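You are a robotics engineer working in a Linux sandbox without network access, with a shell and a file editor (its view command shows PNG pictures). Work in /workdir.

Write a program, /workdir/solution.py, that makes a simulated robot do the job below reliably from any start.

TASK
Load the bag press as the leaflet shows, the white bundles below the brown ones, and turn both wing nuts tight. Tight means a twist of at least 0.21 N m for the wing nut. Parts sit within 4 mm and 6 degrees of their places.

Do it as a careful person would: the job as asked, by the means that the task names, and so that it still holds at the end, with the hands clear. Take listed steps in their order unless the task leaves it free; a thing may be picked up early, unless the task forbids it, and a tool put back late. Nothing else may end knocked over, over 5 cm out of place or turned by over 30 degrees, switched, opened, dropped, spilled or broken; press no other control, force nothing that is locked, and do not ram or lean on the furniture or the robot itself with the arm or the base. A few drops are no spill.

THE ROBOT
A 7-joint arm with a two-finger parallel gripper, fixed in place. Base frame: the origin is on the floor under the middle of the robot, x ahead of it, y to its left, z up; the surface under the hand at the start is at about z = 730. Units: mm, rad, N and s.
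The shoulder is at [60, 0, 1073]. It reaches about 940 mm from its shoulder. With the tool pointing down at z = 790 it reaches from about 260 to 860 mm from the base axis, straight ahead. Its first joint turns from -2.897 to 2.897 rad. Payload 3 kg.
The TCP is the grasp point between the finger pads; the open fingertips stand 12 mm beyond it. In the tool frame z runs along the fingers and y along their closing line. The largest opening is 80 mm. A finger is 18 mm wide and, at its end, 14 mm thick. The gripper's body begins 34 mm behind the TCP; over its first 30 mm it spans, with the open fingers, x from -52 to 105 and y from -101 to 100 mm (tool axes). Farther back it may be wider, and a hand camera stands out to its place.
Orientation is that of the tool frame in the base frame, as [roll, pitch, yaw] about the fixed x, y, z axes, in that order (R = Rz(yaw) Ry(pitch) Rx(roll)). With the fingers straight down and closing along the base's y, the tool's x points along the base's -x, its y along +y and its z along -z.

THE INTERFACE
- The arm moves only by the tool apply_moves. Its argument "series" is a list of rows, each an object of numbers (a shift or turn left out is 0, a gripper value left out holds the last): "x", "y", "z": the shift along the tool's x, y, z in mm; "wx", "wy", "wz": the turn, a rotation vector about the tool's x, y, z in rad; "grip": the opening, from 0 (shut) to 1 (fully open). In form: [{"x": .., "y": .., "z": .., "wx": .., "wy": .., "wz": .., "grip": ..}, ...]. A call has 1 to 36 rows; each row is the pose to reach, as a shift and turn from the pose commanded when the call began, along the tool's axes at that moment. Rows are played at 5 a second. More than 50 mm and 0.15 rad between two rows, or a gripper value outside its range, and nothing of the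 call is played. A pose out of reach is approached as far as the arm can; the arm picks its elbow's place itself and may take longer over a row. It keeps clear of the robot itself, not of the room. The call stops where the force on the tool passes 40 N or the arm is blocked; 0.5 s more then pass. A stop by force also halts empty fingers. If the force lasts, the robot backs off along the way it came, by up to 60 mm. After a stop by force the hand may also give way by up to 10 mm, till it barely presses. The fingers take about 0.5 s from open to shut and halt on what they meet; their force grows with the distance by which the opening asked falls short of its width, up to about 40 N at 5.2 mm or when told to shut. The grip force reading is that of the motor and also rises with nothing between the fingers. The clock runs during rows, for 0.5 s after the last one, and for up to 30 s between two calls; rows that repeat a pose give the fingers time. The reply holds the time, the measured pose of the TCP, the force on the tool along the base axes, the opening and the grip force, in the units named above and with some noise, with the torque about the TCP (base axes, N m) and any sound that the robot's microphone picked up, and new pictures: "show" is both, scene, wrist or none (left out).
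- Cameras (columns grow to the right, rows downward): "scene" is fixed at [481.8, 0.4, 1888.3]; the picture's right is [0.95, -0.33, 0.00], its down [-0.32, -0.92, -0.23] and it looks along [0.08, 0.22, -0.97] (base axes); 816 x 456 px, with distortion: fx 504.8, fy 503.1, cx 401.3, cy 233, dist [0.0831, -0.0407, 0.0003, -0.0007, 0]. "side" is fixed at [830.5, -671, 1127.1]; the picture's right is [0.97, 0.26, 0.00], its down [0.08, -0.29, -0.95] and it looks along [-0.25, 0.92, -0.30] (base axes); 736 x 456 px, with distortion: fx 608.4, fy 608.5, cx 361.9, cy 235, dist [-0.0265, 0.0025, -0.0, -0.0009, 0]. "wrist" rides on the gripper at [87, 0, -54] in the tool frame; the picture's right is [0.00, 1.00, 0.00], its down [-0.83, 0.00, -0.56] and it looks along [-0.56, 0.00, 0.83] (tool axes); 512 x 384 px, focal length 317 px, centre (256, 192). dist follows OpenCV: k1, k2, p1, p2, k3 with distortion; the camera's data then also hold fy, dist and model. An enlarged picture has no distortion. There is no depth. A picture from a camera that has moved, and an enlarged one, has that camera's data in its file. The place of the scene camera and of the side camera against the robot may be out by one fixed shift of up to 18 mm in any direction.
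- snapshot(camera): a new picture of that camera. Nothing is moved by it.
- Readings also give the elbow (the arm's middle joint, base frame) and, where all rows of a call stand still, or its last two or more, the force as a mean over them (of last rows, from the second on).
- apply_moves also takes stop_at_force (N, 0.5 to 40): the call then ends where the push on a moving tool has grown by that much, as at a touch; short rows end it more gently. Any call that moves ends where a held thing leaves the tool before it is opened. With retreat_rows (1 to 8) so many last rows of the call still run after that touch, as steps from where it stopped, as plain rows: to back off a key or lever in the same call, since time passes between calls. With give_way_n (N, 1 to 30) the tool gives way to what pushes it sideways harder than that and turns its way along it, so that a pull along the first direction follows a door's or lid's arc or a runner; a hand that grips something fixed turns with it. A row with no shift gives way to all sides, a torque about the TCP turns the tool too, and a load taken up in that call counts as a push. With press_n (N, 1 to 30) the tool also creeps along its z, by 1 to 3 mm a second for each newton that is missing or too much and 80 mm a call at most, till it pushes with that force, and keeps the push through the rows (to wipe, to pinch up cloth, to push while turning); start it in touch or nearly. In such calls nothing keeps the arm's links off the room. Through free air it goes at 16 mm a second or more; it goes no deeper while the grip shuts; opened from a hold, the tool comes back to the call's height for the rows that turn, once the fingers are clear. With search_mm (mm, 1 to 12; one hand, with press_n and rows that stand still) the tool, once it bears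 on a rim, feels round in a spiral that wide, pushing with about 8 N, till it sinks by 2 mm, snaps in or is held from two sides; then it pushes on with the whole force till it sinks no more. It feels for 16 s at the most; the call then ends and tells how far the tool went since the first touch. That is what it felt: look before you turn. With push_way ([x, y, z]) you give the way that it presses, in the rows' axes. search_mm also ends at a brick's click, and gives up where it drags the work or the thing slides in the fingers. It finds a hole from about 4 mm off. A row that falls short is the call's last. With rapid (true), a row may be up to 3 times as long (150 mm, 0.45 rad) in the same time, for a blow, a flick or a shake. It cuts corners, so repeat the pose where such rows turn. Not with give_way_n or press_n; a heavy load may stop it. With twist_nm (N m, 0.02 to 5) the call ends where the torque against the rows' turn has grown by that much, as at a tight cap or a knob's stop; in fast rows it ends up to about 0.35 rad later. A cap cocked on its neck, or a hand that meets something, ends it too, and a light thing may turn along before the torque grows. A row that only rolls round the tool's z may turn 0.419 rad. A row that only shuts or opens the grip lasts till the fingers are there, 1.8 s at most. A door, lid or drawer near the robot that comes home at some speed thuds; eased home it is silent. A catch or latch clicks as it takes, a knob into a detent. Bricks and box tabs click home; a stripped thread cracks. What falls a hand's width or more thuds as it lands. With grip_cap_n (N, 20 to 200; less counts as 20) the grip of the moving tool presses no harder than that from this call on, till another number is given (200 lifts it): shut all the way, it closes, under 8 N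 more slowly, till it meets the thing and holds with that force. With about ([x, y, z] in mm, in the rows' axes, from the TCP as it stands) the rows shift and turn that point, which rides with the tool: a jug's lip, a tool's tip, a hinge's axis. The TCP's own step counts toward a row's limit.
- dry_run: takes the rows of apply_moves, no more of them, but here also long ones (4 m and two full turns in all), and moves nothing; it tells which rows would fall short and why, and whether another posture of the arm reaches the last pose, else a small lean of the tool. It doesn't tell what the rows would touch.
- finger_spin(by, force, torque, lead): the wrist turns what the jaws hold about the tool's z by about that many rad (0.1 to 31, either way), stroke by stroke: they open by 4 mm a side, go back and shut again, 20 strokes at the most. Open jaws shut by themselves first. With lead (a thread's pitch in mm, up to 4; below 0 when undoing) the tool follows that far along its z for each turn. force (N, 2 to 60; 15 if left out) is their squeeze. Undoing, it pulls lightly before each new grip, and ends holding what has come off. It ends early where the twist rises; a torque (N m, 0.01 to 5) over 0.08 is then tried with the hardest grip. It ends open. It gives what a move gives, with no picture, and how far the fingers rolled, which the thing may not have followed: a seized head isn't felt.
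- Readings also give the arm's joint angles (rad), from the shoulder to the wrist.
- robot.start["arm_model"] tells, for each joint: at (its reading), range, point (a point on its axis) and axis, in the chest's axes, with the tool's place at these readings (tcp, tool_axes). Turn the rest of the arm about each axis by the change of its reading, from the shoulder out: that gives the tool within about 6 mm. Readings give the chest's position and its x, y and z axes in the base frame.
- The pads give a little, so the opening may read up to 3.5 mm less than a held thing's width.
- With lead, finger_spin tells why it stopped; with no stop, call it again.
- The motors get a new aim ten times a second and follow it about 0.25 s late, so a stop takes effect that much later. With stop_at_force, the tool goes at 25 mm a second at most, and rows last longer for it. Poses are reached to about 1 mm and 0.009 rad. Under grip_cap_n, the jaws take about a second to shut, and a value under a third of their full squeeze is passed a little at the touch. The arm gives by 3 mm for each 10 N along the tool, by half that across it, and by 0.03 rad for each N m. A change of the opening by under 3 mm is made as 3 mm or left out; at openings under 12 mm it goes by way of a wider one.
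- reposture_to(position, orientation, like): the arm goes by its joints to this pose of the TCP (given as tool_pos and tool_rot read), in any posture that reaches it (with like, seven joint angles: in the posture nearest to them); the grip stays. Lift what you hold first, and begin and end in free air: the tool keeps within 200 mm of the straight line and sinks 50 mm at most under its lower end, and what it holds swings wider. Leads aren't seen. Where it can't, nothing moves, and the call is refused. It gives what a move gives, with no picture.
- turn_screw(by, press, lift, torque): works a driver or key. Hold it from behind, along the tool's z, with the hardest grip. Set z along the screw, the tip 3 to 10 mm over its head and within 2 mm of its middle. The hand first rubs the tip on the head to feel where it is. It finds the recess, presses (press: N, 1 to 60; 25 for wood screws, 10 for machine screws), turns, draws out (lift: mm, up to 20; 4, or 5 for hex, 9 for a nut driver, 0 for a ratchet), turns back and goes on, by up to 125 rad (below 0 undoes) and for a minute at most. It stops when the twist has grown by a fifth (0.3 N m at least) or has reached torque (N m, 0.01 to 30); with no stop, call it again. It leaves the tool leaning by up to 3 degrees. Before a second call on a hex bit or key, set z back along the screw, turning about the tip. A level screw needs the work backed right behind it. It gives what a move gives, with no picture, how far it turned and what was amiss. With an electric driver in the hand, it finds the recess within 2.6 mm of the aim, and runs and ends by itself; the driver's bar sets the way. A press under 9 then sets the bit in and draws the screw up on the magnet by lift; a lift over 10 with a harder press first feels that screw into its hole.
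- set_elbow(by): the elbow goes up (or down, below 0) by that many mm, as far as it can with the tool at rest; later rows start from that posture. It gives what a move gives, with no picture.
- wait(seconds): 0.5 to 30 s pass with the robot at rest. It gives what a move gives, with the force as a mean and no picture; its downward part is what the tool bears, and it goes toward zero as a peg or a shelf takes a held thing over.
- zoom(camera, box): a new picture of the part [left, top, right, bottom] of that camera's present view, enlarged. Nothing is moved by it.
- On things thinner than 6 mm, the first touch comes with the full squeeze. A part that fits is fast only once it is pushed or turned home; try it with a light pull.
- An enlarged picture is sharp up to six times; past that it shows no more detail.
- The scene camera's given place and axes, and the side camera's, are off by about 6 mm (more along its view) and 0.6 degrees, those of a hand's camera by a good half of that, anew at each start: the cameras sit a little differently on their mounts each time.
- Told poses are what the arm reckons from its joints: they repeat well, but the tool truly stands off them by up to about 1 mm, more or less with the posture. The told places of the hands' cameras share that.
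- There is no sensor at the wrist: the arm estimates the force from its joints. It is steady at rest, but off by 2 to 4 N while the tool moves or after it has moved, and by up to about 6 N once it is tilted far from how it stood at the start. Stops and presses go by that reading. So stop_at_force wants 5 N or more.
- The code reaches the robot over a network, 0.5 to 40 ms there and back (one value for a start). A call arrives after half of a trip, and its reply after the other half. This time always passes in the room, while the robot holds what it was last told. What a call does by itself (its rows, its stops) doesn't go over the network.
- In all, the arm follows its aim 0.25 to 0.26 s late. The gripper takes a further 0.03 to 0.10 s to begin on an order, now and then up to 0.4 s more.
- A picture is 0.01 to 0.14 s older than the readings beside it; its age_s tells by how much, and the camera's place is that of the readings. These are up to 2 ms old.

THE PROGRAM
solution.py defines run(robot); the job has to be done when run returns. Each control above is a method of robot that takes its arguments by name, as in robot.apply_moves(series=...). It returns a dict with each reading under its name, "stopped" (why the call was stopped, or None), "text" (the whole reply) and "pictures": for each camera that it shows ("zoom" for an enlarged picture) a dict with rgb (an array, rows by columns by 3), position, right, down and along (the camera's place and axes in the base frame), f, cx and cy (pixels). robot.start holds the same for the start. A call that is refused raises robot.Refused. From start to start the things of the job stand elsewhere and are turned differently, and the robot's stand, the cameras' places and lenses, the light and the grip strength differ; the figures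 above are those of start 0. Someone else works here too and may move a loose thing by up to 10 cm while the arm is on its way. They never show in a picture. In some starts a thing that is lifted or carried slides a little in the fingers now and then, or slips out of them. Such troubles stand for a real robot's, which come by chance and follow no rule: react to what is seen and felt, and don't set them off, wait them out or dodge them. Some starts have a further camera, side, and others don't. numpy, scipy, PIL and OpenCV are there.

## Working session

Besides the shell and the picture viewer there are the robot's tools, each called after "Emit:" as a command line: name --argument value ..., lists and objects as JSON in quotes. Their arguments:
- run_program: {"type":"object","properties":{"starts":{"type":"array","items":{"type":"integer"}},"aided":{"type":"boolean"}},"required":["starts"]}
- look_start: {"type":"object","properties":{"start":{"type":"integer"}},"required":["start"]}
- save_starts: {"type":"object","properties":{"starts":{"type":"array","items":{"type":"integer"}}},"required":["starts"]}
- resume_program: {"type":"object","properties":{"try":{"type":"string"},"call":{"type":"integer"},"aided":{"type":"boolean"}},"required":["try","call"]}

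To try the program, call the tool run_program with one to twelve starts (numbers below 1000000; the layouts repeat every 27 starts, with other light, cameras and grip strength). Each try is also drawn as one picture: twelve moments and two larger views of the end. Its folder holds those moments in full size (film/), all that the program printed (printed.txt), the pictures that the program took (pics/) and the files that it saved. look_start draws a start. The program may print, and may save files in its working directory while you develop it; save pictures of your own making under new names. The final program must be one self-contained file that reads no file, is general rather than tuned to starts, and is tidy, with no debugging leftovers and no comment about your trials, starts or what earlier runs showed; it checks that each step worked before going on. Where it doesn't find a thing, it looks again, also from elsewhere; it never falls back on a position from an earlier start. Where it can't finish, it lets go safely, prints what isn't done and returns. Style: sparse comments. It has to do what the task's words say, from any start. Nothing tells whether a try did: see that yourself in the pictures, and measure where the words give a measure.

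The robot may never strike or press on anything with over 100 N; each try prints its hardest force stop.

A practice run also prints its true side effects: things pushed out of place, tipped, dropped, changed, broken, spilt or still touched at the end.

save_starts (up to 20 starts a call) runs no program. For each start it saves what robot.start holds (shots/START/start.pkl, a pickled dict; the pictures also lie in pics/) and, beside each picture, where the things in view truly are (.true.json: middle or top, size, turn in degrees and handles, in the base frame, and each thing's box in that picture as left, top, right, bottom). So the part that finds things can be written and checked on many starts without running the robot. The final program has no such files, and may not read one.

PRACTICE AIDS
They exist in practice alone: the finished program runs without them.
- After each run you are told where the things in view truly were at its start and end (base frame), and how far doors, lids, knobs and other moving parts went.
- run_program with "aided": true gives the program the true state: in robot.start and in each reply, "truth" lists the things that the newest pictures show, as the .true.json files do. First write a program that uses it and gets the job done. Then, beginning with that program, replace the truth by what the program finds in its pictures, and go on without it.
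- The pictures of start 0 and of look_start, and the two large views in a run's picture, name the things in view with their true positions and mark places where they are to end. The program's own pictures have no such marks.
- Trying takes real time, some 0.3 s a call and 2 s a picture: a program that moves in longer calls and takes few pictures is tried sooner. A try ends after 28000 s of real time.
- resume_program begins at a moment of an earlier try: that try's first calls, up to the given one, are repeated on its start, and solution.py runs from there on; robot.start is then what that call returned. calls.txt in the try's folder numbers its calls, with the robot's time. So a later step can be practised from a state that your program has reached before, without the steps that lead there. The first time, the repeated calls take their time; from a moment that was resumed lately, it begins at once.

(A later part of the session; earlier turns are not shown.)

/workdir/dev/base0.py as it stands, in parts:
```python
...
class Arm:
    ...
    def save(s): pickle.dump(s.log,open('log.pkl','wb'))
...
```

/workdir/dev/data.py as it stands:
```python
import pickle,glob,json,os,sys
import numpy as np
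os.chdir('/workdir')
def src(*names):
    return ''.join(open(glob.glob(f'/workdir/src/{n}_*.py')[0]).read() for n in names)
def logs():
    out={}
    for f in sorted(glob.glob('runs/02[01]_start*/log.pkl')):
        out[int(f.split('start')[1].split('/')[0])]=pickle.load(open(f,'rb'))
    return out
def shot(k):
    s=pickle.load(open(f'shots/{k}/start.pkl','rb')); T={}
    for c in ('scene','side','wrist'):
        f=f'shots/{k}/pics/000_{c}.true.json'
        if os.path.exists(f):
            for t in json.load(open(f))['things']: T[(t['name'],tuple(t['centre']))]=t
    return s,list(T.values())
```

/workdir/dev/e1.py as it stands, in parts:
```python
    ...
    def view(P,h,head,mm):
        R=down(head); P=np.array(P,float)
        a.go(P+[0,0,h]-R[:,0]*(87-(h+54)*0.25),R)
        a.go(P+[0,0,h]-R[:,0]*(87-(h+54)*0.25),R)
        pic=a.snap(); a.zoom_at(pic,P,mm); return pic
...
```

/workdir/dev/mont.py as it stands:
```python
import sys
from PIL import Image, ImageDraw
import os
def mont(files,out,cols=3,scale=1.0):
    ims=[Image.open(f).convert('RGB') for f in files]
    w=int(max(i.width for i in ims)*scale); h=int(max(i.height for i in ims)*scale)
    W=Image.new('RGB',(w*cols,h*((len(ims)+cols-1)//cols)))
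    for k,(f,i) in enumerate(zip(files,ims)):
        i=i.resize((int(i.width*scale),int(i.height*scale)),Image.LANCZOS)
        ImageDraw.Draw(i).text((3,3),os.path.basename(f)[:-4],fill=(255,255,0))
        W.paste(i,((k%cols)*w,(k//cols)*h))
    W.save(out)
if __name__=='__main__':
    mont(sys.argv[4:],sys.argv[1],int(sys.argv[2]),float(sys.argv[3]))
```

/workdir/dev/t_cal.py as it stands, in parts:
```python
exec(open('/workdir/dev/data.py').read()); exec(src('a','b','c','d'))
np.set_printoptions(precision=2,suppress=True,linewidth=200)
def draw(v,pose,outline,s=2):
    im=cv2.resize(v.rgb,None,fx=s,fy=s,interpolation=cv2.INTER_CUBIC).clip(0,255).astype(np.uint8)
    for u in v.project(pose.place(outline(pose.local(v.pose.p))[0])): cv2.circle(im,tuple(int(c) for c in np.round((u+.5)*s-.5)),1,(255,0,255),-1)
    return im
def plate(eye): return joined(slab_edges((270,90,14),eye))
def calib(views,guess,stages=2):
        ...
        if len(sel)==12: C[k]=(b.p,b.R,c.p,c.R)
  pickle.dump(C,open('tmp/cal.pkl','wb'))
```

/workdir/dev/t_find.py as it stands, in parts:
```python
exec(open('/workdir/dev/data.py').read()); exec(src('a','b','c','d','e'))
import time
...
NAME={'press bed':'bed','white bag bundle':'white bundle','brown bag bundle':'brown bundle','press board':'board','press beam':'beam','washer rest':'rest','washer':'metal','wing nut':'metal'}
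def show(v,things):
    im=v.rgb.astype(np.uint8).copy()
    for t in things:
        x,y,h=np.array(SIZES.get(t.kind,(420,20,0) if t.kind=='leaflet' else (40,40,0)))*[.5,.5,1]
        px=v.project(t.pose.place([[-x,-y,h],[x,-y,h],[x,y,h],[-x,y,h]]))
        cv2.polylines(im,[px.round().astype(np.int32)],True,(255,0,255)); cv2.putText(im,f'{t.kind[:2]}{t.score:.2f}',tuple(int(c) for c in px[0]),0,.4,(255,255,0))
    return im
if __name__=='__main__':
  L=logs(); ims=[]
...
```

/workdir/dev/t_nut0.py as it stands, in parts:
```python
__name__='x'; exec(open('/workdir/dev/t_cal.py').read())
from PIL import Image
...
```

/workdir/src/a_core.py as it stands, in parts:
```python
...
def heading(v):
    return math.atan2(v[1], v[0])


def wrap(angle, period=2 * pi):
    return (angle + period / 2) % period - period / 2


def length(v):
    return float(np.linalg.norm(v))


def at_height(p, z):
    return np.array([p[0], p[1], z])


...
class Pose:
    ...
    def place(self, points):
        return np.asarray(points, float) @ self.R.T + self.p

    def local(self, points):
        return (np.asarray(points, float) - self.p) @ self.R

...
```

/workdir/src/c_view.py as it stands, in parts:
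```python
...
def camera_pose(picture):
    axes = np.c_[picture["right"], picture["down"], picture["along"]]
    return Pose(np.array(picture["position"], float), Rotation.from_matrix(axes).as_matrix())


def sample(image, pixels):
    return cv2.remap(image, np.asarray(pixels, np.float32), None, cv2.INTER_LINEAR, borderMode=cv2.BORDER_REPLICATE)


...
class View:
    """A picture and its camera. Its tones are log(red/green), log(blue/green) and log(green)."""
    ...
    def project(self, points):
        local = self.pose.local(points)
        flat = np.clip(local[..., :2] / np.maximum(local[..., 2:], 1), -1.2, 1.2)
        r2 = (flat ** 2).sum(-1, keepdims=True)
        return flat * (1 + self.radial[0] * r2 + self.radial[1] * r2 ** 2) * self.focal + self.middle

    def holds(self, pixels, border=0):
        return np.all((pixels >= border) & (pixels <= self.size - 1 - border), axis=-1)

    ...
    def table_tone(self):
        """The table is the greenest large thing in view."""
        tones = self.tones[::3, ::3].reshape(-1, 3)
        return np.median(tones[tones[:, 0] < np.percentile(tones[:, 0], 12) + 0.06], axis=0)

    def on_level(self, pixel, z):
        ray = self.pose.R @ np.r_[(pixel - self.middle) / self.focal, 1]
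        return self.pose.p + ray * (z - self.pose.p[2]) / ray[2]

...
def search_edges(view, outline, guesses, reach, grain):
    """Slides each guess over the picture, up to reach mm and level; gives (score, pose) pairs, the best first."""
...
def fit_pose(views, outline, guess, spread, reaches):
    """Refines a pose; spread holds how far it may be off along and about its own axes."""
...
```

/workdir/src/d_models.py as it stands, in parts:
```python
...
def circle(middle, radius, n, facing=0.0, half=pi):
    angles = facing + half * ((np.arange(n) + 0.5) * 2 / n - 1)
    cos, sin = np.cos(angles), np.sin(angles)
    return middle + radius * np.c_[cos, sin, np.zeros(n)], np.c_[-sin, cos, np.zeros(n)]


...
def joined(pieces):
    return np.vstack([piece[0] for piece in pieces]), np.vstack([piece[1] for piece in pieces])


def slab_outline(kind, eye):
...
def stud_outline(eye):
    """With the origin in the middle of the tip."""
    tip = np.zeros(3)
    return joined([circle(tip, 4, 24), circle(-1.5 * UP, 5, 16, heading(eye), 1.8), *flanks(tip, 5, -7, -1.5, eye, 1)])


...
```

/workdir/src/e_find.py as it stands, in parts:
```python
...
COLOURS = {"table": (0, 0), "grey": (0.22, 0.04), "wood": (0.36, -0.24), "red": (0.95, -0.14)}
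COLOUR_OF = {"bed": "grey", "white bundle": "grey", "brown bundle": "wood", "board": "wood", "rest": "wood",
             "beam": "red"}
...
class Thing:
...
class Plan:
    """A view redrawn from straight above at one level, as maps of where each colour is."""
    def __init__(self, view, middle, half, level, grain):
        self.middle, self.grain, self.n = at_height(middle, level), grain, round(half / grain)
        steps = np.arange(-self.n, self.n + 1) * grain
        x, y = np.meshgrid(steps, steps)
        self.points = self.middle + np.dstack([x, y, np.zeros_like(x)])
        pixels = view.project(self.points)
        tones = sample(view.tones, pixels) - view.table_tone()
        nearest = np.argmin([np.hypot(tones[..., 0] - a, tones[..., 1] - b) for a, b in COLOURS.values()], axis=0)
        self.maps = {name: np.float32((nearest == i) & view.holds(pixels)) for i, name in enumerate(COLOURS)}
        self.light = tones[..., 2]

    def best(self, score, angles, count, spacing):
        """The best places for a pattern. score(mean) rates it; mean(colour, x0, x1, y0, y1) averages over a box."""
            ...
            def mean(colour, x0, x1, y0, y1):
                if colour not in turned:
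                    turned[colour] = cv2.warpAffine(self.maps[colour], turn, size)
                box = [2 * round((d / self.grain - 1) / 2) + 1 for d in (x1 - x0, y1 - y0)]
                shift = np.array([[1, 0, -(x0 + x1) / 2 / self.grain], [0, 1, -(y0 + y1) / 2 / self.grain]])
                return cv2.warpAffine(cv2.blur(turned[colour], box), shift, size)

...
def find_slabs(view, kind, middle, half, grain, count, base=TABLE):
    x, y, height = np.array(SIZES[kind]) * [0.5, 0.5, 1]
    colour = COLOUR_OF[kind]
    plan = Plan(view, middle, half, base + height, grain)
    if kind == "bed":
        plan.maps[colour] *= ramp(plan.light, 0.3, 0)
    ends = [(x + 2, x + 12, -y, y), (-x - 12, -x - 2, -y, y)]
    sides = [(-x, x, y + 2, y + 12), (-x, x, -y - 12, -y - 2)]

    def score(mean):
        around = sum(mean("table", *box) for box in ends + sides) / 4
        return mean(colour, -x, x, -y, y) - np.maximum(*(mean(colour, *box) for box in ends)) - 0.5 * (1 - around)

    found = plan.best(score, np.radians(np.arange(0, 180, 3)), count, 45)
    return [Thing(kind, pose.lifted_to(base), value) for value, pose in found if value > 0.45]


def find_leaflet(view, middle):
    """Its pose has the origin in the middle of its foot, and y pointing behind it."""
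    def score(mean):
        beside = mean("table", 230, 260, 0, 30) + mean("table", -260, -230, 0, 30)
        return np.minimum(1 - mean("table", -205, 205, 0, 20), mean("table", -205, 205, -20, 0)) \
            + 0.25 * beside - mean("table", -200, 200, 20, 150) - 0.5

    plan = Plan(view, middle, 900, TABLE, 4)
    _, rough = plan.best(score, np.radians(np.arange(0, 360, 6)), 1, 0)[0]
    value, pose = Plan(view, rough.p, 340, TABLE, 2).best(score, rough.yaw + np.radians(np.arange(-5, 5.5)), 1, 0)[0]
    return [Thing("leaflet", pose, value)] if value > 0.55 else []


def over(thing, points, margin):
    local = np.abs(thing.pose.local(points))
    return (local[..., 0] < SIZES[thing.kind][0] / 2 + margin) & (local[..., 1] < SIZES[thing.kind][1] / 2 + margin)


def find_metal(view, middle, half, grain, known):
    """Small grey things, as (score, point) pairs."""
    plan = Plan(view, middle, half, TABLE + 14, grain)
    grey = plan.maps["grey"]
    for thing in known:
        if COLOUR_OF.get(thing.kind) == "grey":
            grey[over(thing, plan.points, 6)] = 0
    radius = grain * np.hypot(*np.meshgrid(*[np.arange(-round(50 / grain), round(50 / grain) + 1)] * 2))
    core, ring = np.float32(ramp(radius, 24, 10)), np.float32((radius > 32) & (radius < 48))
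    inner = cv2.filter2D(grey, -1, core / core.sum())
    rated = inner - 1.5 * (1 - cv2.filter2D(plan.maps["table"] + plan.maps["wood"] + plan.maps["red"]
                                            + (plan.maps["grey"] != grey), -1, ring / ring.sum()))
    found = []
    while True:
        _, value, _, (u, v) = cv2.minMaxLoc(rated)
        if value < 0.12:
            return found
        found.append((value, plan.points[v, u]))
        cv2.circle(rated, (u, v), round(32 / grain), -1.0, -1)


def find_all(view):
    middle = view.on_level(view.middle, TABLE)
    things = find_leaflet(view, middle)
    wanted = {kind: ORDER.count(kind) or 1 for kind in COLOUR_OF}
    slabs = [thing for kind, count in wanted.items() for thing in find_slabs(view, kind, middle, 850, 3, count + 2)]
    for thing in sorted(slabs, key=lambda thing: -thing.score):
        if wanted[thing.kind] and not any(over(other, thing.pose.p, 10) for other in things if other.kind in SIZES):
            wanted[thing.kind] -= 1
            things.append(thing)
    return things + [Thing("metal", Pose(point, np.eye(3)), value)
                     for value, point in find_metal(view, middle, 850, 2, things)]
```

View /workdir/tmp/m1.png

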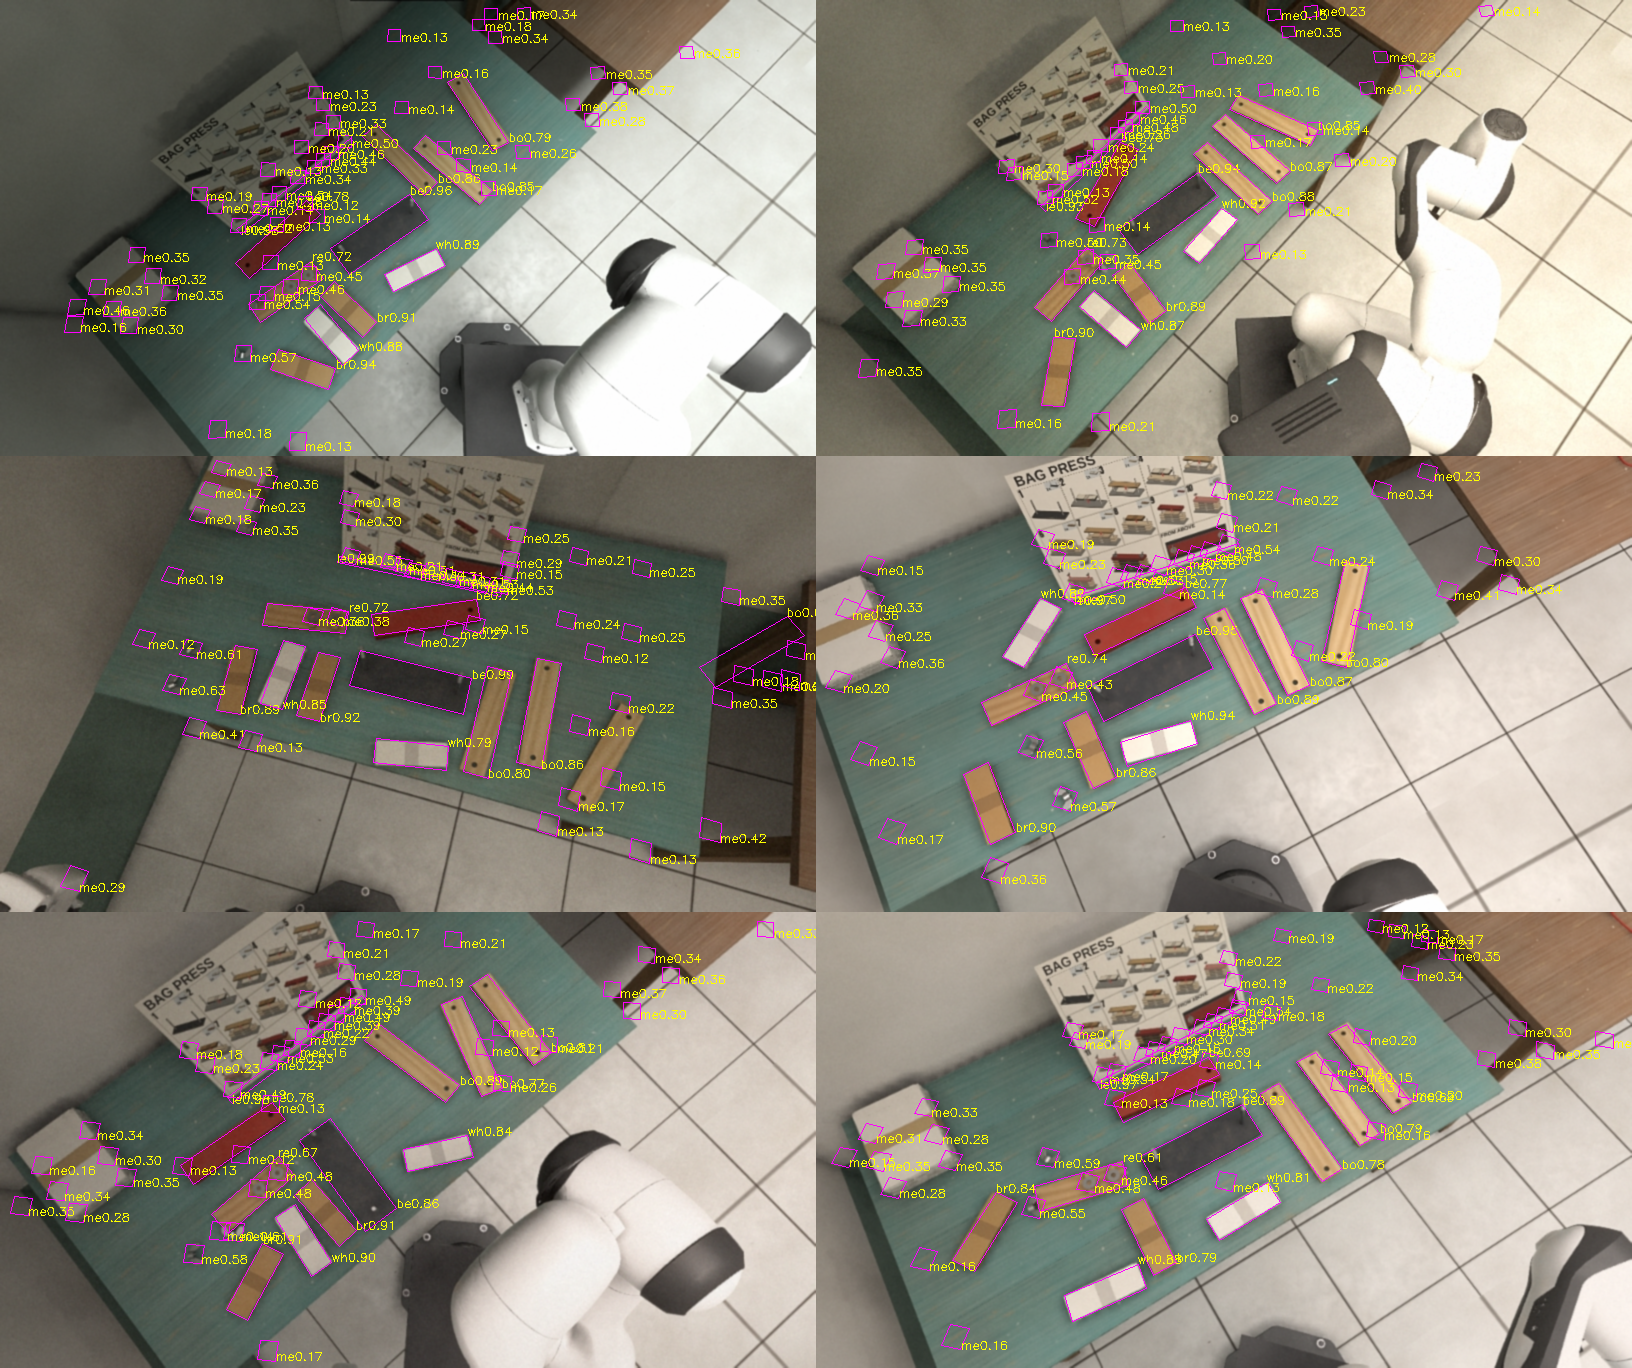

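```bash
cd /workdir && python3 - <<'E'
s=open('src/e_find.py').read()
i=s.index('def find_metal'); 
s=s[:i]+'''def find_metal(view, middle, half, grain, known):
    """Small grey things: washers and nuts."""
    plan = Plan(view, middle, half, TABLE + 14, grain)
    grey = np.uint8(plan.maps["grey"] * (plan.tones[..., 1] > -0.045))
    for thing in known:
        if COLOUR_OF.get(thing.kind) == "grey":
            grey[over(thing, plan.points, 6)] = 0
        if thing.kind == "leaflet":
            x, y, _ = np.moveaxis(thing.pose.local(plan.points), -1, 0)
            grey[(y > -8) & (np.abs(x) < 220 + 0.3 * y)] = 0
    grey = cv2.morphologyEx(grey, cv2.MORPH_OPEN, np.ones((round(5.5 / grain),) * 2))
    _, labels, stats, _ = cv2.connectedComponentsWithStats(grey)
    grey[stats[labels, 2:4].max(-1) * grain > 120] = 0
    rated = cv2.GaussianBlur(np.float32(grey), (0, 0), 12 / grain)
    found = []
    while True:
        _, value, _, (u, v) = cv2.minMaxLoc(rated)
        if value < 0.17:
            return found
        found.append(Thing("metal", Pose(plan.points[v, u], np.eye(3)), value))
        cv2.circle(rated, (u, v), round(32 / grain), 0.0, -1)


def find_all(view, in_reach):
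    middle = view.on_level(view.middle, TABLE)
    things = find_leaflet(view, middle)
    wanted = {kind: ORDER.count(kind) or 1 for kind in COLOUR_OF}
    slabs = [thing for kind, count in wanted.items() for thing in find_slabs(view, kind, middle, 900, 3, count + 4)]
    for thing in sorted(slabs, key=lambda thing: -thing.score):
        taken = any(over(other, thing.pose.p, 10) for other in things if other.kind in SIZES)
        if wanted[thing.kind] and in_reach(thing.pose.p) and not taken:
            wanted[thing.kind] -= 1
            things.append(thing)
    return things + [thing for thing in find_metal(view, middle, 900, 2, things) if in_reach(thing.pose.p)]


'''
s=s.replace('''        tones = sample(view.tones, pixels) - view.table_tone()
        nearest = np.argmin([np.hypot(tones[..., 0] - a, tones[..., 1] - b) for a, b in COLOURS.values()], axis=0)
''','''        self.tones = sample(view.tones, pixels) - view.table_tone()
        nearest = np.argmin([np.linalg.norm(self.tones[..., :2] - tone, axis=-1) for tone in COLOURS.values()], axis=0)
''').replace("        self.light = tones[..., 2]\n","").replace("plan.light","plan.tones[..., 2]")
open('src/e_find.py','w').write(s)
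s=open('dev/t_find.py').read()
i=s.index("if __name__")
s=s[:i]+'''reach=lambda p:280<math.hypot(p[0]-60,p[1])<950
def rate(k,v,T):
    F=find_all(v,reach); miss=[]; used=set(); lo={}
    for t in T:
        if t['name'] not in NAME: continue
        c=[f for f in F if f.kind==NAME[t['name']] and length((f.pose.p-t['centre'])[:2])<50 and f not in used]
        if c: f=min(c,key=lambda f:length((f.pose.p-t['centre'])[:2])); used.add(f); lo[f.kind=='metal']=min(lo.get(f.kind=='metal',9),round(f.score,2))
        else: miss.append(t['name'])
    print(k,list(lo.values()),'MISS',miss,'extra',[(f.kind,round(f.score,2)) for f in F if f not in used and f.kind not in('leaflet','rest')],[f.kind[:2]+'%.2f'%f.score for f in F if f.kind in('leaflet','rest')])
    return F
if __name__=='__main__':
  L=logs(); ims=[]
  for k,log in L.items():
    v=View(log[0]['pic']); F=rate(k,v,log[0]['truth'])
  out={}
  for k in range(30):
    s,T=shot(k); v=View(s['pictures']['scene']); F=rate(k,v,T); out[k]=[(f.kind,f.pose.p,f.pose.R) for f in F]
    Image.fromarray(show(v,F)).save(f'tmp/f{k}.png')
  pickle.dump(out,open('tmp/found.pkl','wb'))
'''
open('dev/t_find.py','w').write(s)
E
python3 dev/t_find.py
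```

```text
14 [0.78, 0.38] MISS [] extra [] ['le0.98', 're0.72']
22 [0.73, 0.35] MISS ['wing nut'] extra [('metal', 0.29), ('metal', 0.18)] ['le0.93', 're0.73']
1 [0.63, 0.22] MISS [] extra [('metal', 0.21), ('metal', 0.17)] ['le0.99', 're0.72']
12 [0.77, 0.34] MISS [] extra [] ['le0.97', 're0.74']
15 [0.77, 0.4] MISS [] extra [('metal', 0.26), ('metal', 0.19)] ['le0.98', 're0.67']
17 [0.69, 0.37] MISS [] extra [] ['le0.97', 're0.61']
20 [0.71, 0.46] MISS [] extra [('metal', 0.29), ('metal', 0.21), ('metal', 0.18)] ['le0.99', 're0.59']
26 [0.79, 0.38] MISS [] extra [('metal', 0.19)] ['le1.00', 're0.74']
4 [0.75, 0.24] MISS [] extra [('metal', 0.24), ('metal', 0.18)] ['le0.97', 're0.76']
6 [0.73, 0.19] MISS [] extra [] ['le0.98', 're0.74']
0 [0.77, 0.3] MISS ['brown bag bundle', 'washer'] extra [('brown bundle', 0.59)] ['le0.92', 're0.77']
1 [0.6, 0.19] MISS ['washer'] extra [('metal', 0.53), ('metal', 0.21), ('metal', 0.18)] ['le0.99', 're0.73']
2 [0.75, 0.36] MISS ['press board', 'press board'] extra [] ['le0.98', 're0.73']
3 [0.73, 0.33] MISS ['press board'] extra [] ['le0.98', 're0.74']
4 [0.53, 0.26] MISS ['press bed', 'white bag bundle', 'press beam', 'wing nut'] extra [('white bundle', 0.63), ('bed', 0.58), ('metal', 0.25)] ['le0.73', 're0.77']
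5 [0.7, 0.34] MISS [] extra [('metal', 0.18)] ['le0.98', 're0.75']
6 [0.73, 0.2] MISS ['white bag bundle', 'washer'] extra [('white bundle', 0.62)] ['le0.98', 're0.72']
7 [0.78, 0.24] MISS [] extra [] ['le0.98', 're0.78']
8 [0.71, 0.35] MISS [] extra [('metal', 0.31), ('metal', 0.2), ('metal', 0.2), ('metal', 0.18)] ['le0.98', 're0.71']
9 [0.61, 0.45] MISS [] extra [('metal', 0.21), ('metal', 0.19)] ['le0.99', 're0.73']
10 [0.76, 0.47] MISS [] extra [('metal', 0.19)] ['le0.98', 're0.72']
11 [0.83, 0.36] MISS [] extra [] ['le0.99', 're0.81']
12 [0.77, 0.35] MISS [] extra [] ['le0.97', 're0.74']
13 [0.75, 0.18] MISS [] extra [('metal', 0.5)] ['le0.99', 're0.75']
14 [0.61, 0.38] MISS ['white bag bundle'] extra [] ['le0.99', 're0.71']
15 [0.69, 0.39] MISS ['white bag bundle', 'brown bag bundle'] extra [('white bundle', 0.62), ('brown bundle', 0.55), ('metal', 0.25), ('metal', 0.19)] ['le0.98', 're0.69']
16 [0.7, 0.43] MISS [] extra [('metal', 0.8), ('metal', 0.65), ('metal', 0.26), ('metal', 0.18), ('metal', 0.17)] ['le0.93', 're0.70']
17 [0.68, 0.36] MISS ['press board', 'white bag bundle', 'press board'] extra [('white bundle', 0.65), ('board', 0.62), ('metal', 0.43), ('metal', 0.24), ('metal', 0.21), ('metal', 0.2), ('metal', 0.18)] ['le0.97', 're0.52']
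18 [0.75, 0.39] MISS ['brown bag bundle'] extra [('brown bundle', 0.59)] ['le0.99', 're0.75']
19 [0.65, 0.42] MISS ['press bed', 'white bag bundle', 'brown bag bundle'] extra [('white bundle', 0.66), ('brown bundle', 0.58), ('metal', 0.83), ('metal', 0.66), ('metal', 0.3), ('metal', 0.21), ('metal', 0.18)] ['le0.98', 're0.65']
20 [0.71, 0.48] MISS ['press board', 'white bag bundle', 'washer rest'] extra [('white bundle', 0.57), ('board', 0.54), ('metal', 0.55), ('metal', 0.29), ('metal', 0.19), ('metal', 0.18), ('metal', 0.17)] ['le0.99', 're0.71']
21 [0.76, 0.28] MISS ['press bed', 'press board', 'white bag bundle', 'press board'] extra [('white bundle', 0.64)] ['le0.98', 're0.76']
22 [0.66, 0.36] MISS ['press bed', 'press board', 'press board', 'wing nut'] extra [('bed', 0.59), ('metal', 0.42), ('metal', 0.31), ('metal', 0.23)] ['le0.93', 're0.73']
23 [0.71, 0.35] MISS ['white bag bundle'] extra [('metal', 0.21), ('metal', 0.18)] ['le0.98', 're0.75']
24 [0.66, 0.41] MISS [] extra [('metal', 0.19)] ['le0.99', 're0.73']
25 [0.73, 0.36] MISS ['white bag bundle', 'white bag bundle', 'brown bag bundle'] extra [('white bundle', 0.62), ('white bundle', 0.62), ('metal', 0.99), ('metal', 0.91), ('metal', 0.78), ('metal', 0.56), ('metal', 0.55), ('metal', 0.4), ('metal', 0.35), ('metal', 0.29), ('metal', 0.17)] ['le0.89', 're0.73']
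26 [0.74, 0.38] MISS ['white bag bundle', 'brown bag bundle'] extra [('white bundle', 0.69), ('brown bundle', 0.6), ('metal', 0.93), ('metal', 0.8), ('metal', 0.52), ('metal', 0.46), ('metal', 0.43), ('metal', 0.23), ('metal', 0.22), ('metal', 0.19)] ['le1.00', 're0.74']
27 [0.72, 0.48] MISS ['washer', 'washer'] extra [('metal', 0.21)] ['le0.92', 're0.72']
28 [0.77, 0.39] MISS [] extra [('metal', 0.21), ('metal', 0.18), ('metal', 0.17)] ['le0.99', 're0.75']
29 [0.67, 0.18] MISS ['press board', 'washer'] extra [('metal', 0.21)] ['le0.98', 're0.72']
```

```bash
cd /workdir && python3 dev/mont.py tmp/m1.png 2 1 tmp/f{6,25,22,27}.png
```

```text
(no output)
```

View /workdir/tmp/m1.png

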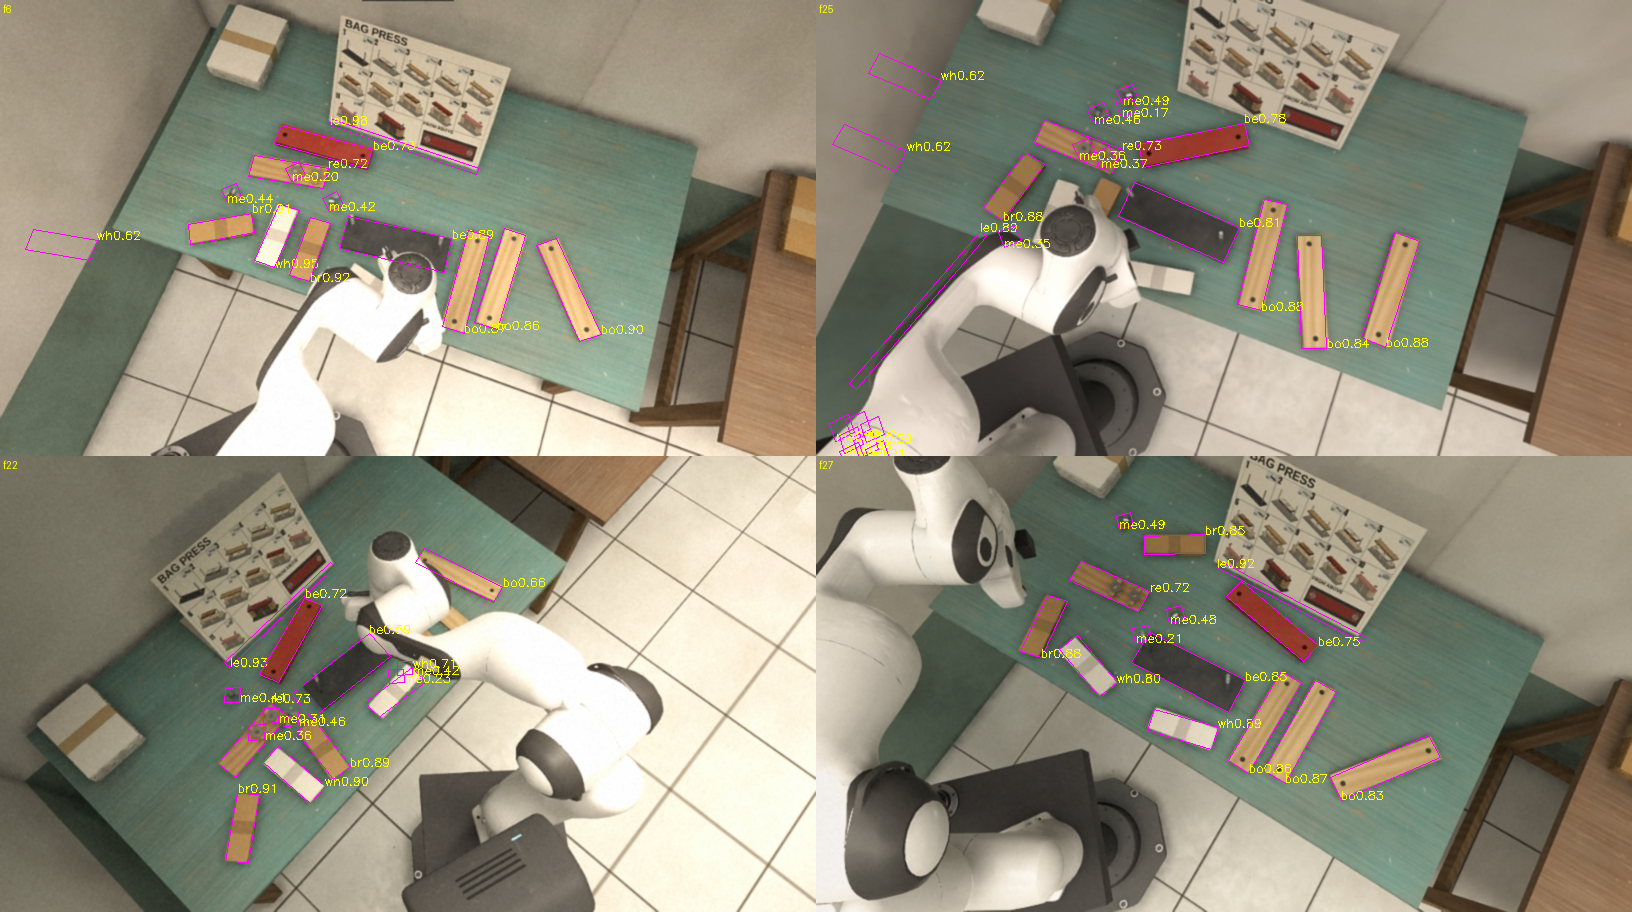

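```bash
cd /workdir && python3 - <<'E'
s=open('src/e_find.py').read()
s=s.replace('''        self.maps = {name: np.float32((nearest == i) & view.holds(pixels)) for i, name in enumerate(COLOURS)}
''','''        self.seen = view.holds(pixels)
        self.maps = {name: np.float32((nearest == i) & self.seen) for i, name in enumerate(COLOURS)}
''')
s=s.replace('''    ends = [(x + 2''','''    plan.maps["goes on"] = np.maximum(plan.maps[colour], ~plan.seen)
    ends = [(x + 2''')
s=s.replace("np.maximum(*(mean(colour, *box) for box in ends))",'np.maximum(*(mean("goes on", *box) for box in ends))')
s=s.replace('''    _, rough = plan.best(score, np.radians(np.arange(0, 360, 6)), 1, 0)[0]''','''    _, rough = plan.best(score, heading(middle) + np.radians(np.arange(-162, -17, 6)), 1, 0)[0]''')
s+='''def fit_slab(view, kind, guess):
    spread = [4, 4, 0.3, 0, 0, 0.03]
    return fit_pose([view], lambda eye: slab_outline(kind, eye), guess, spread, [5, 3.5, 2.5, 1.5, 1.2])


def best_fit(view, outline, guesses, reach, grain, spread, tries):
    """Searches for a small part and refines the likeliest poses; gives the best one and its share of edges."""
    found = search_edges(view, outline, guesses, reach, grain)[:tries]
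    reaches = grain * np.array([3, 2.5, 2, 1.5, 1, 0.8, 0.8])
    return max((fit_pose([view], outline, pose, spread, reaches) for _, pose in found), key=lambda pair: pair[1])


def fit_stud(view, point, reach):
    return best_fit(view, stud_outline, [Pose(point, np.eye(3))], reach, 0.25, [1, 1, 0, 0, 0, 0], 1)


def fit_washer(view, point, reach, levels):
    guesses = [Pose(at_height(point, z), np.eye(3)) for z in levels]
    return best_fit(view, washer_outline, guesses, reach, 0.6, [2, 2, 0.5, 0.01, 0.01, 0], len(levels))


def nut_middle(pose):
    return pose.place([0, 0, 13])


def fit_nut(view, point, reach):
    """Tries the nut lying, rolled onto a wing, propped up and standing."""
    guesses = []
    for tilt, roll, step in ((90, 0, 10), (90, 22, 15), (90, -22, 15), (125, 0, 15), (0, 0, 10)):
        for yaw in range(0, 360 if tilt else 180, step):
            R = Rotation.from_euler("ZYZ", [yaw, tilt, roll], degrees=True).as_matrix()
            guesses.append(Pose(at_height(point, TABLE + (11 if tilt else 13)) - 13 * R[:, 2], R))
    return best_fit(view, nut_outline, guesses, reach, 0.8, [4, 4, 4, 0.15, 0.15, 0.15], 6)


'''
open('src/e_find.py','w').write(s)
s=open('dev/t_cal.py').read()
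s=s.replace("src('a','b','c','d')","src('a','b','c','d','e')").replace("def plate(eye): return joined(slab_edges((270,90,14),eye))","""def plate(eye): return slab_outline('bed',eye)
def bed_outline(eye):
    P=[plate(eye)]
    for x in (-108,108):
        t=np.array([x,0,142.]); p,d=stud_outline(eye-t); P.append((p+t,d))
    return joined(P)""")
open('dev/t_cal.py','w').write(s)
E
cat > dev/t_close.py <<'E'
__name__='x'; exec(open('/workdir/dev/t_cal.py').read())
from PIL import Image
import time
from collections import defaultdict
NAME={'press bed':'bed','white bag bundle':'white bundle','brown bag bundle':'brown bundle','press board':'board','press beam':'beam'}
L=logs(); C=pickle.load(open('tmp/cal.pkl','rb')); ims=[]; S=defaultdict(list); rng=np.random.default_rng(0)
for k,log in L.items():
    bp,bR,cp,cR=C[k]; c=Pose(cp,cR); b=Pose(bp,bR); T=log[0]['truth']
    bias=np.mean([camera_pose(l['pic']).p-Pose(l['p'],l['R']).place([86.6,0,-54.3]) for l in log[1:]],0)
    for l in log[1:]:
        v=View(l['pic'],c); tag=l['tag']
        if tag=='bed': continue
        if tag=='stud':
            g=min((b.place([x,0,142]) for x in(-108,108)),key=lambda p:length(p-l['p']))
            p,sh=fit_stud(v,g+[3,-2,0],6); S['stud'].append([*(p.p-g),sh]); continue
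        t=min([t for t in T if t['name']==tag],key=lambda t:np.linalg.norm(v.project(np.array(t['centre']))-v.size/2-[0,0]))
        P=np.array(t['centre']); n=np.r_[rng.uniform(-10,10,2),0]; t0=time.time()
        if tag in NAME:
            F=find_slabs(v,NAME[tag],P+n,230,1.5,3)
            if not F: print('none',k,tag); continue
            f=min(F,key=lambda f:length(f.pose.p-P)); p,sh=fit_slab(v,f.kind,f.pose)
            d=p.R.T@(p.p-bias-at_height(P,730))
            S[f.kind].append([*d,math.degrees(wrap(p.yaw-radians(t['yaw']),pi)),f.score,sh,length(p.p-f.pose.p),time.time()-t0])
        elif tag=='washer':
            p,sh=fit_washer(v,P+n,20,[746]); S[tag].append([*(p.p-bias-at_height(P,746)),sh,fit_nut(v,P+n,20)[1]])
        else:
            p,sh=fit_nut(v,P+n,20); dt=time.time()-t0
            e=Rotation.from_matrix(p.R).as_euler('ZYZ',degrees=True)
            S['nut'].append([*(nut_middle(p)-bias-P),e[1]-t['tilt'],(e[2]+90)%180-90,sh,fit_washer(v,P+n,20,[730,738,746])[1],dt])
            im=draw(v,p,nut_outline,1); u=v.project(nut_middle(p)).astype(int); im=np.pad(im,((150,150),(150,150),(0,0)))[u[1]+50:u[1]+250,u[0]+30:u[0]+270].copy()
            cv2.putText(im,f"{k} {sh:.2f} {e.round()}",(3,12),0,.45,(255,255,255)); ims.append(im)
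for n,x in S.items():
    x=np.array(x); print(n,len(x),'\n  min',x.min(0),'\n  mean',x.mean(0),'\n  max',x.max(0))
Image.fromarray(np.vstack([np.hstack(ims[i:i+8]) for i in range(0,40,8)])).save('tmp/m1.png')
E
python3 dev/t_close.py 2>&1 | grep -v -i gimbal
```

```text
stud 20 
  min [-0.09 -0.26  0.    0.5 ] 
  mean [0.62 0.63 0.   0.7 ] 
  max [1.78 1.71 0.   0.82]
board 30 
  min [-1.2  -0.67 -0.29 -0.46  0.79  0.66  0.09  0.28] 
  mean [-0.26  0.33 -0.09  0.02  0.92  0.89  0.72  0.31] 
  max [0.68 1.58 0.1  0.5  0.98 0.99 1.66 0.34]
white bundle 20 
  min [-1.85 -0.49 -0.3  -0.34  0.82  0.53  0.28  0.29] 
  mean [-0.27  0.19 -0.12  0.15  0.94  0.62  1.19  0.31] 
  max [2.6  1.31 0.05 0.79 0.96 0.71 2.25 0.34]
beam 10 
  min [-1.08 -1.53 -0.23 -0.44  0.85  0.79  0.42  0.29] 
  mean [ 0.19 -0.05 -0.09 -0.06  0.89  0.89  1.    0.31] 
  max [1.45 0.86 0.09 0.38 0.94 0.96 1.85 0.35]
washer 20 
  min [-1.13 -1.08 -0.19  0.77  0.36] 
  mean [-0.2  -0.15 -0.03  0.85  0.47] 
  max [0.95 0.64 0.12 0.89 0.57]
brown bundle 20 
  min [-2.65 -1.21 -0.3  -0.9   0.85  0.41  0.06  0.28] 
  mean [ 0.64  0.24 -0.13 -0.13  0.93  0.59  1.07  0.31] 
  max [2.96 5.35 0.05 0.57 0.97 0.77 2.02 0.34]
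nut 40 
  min [ -2.22  -0.76  -5.14  -0.99 -15.95   0.67   0.2    0.2 ] 
  mean [-0.46  0.47  1.    0.68  1.61  0.82  0.28  0.21] 
  max [ 0.98  4.16  5.37  3.49 15.01  0.91  0.36  0.22]
```

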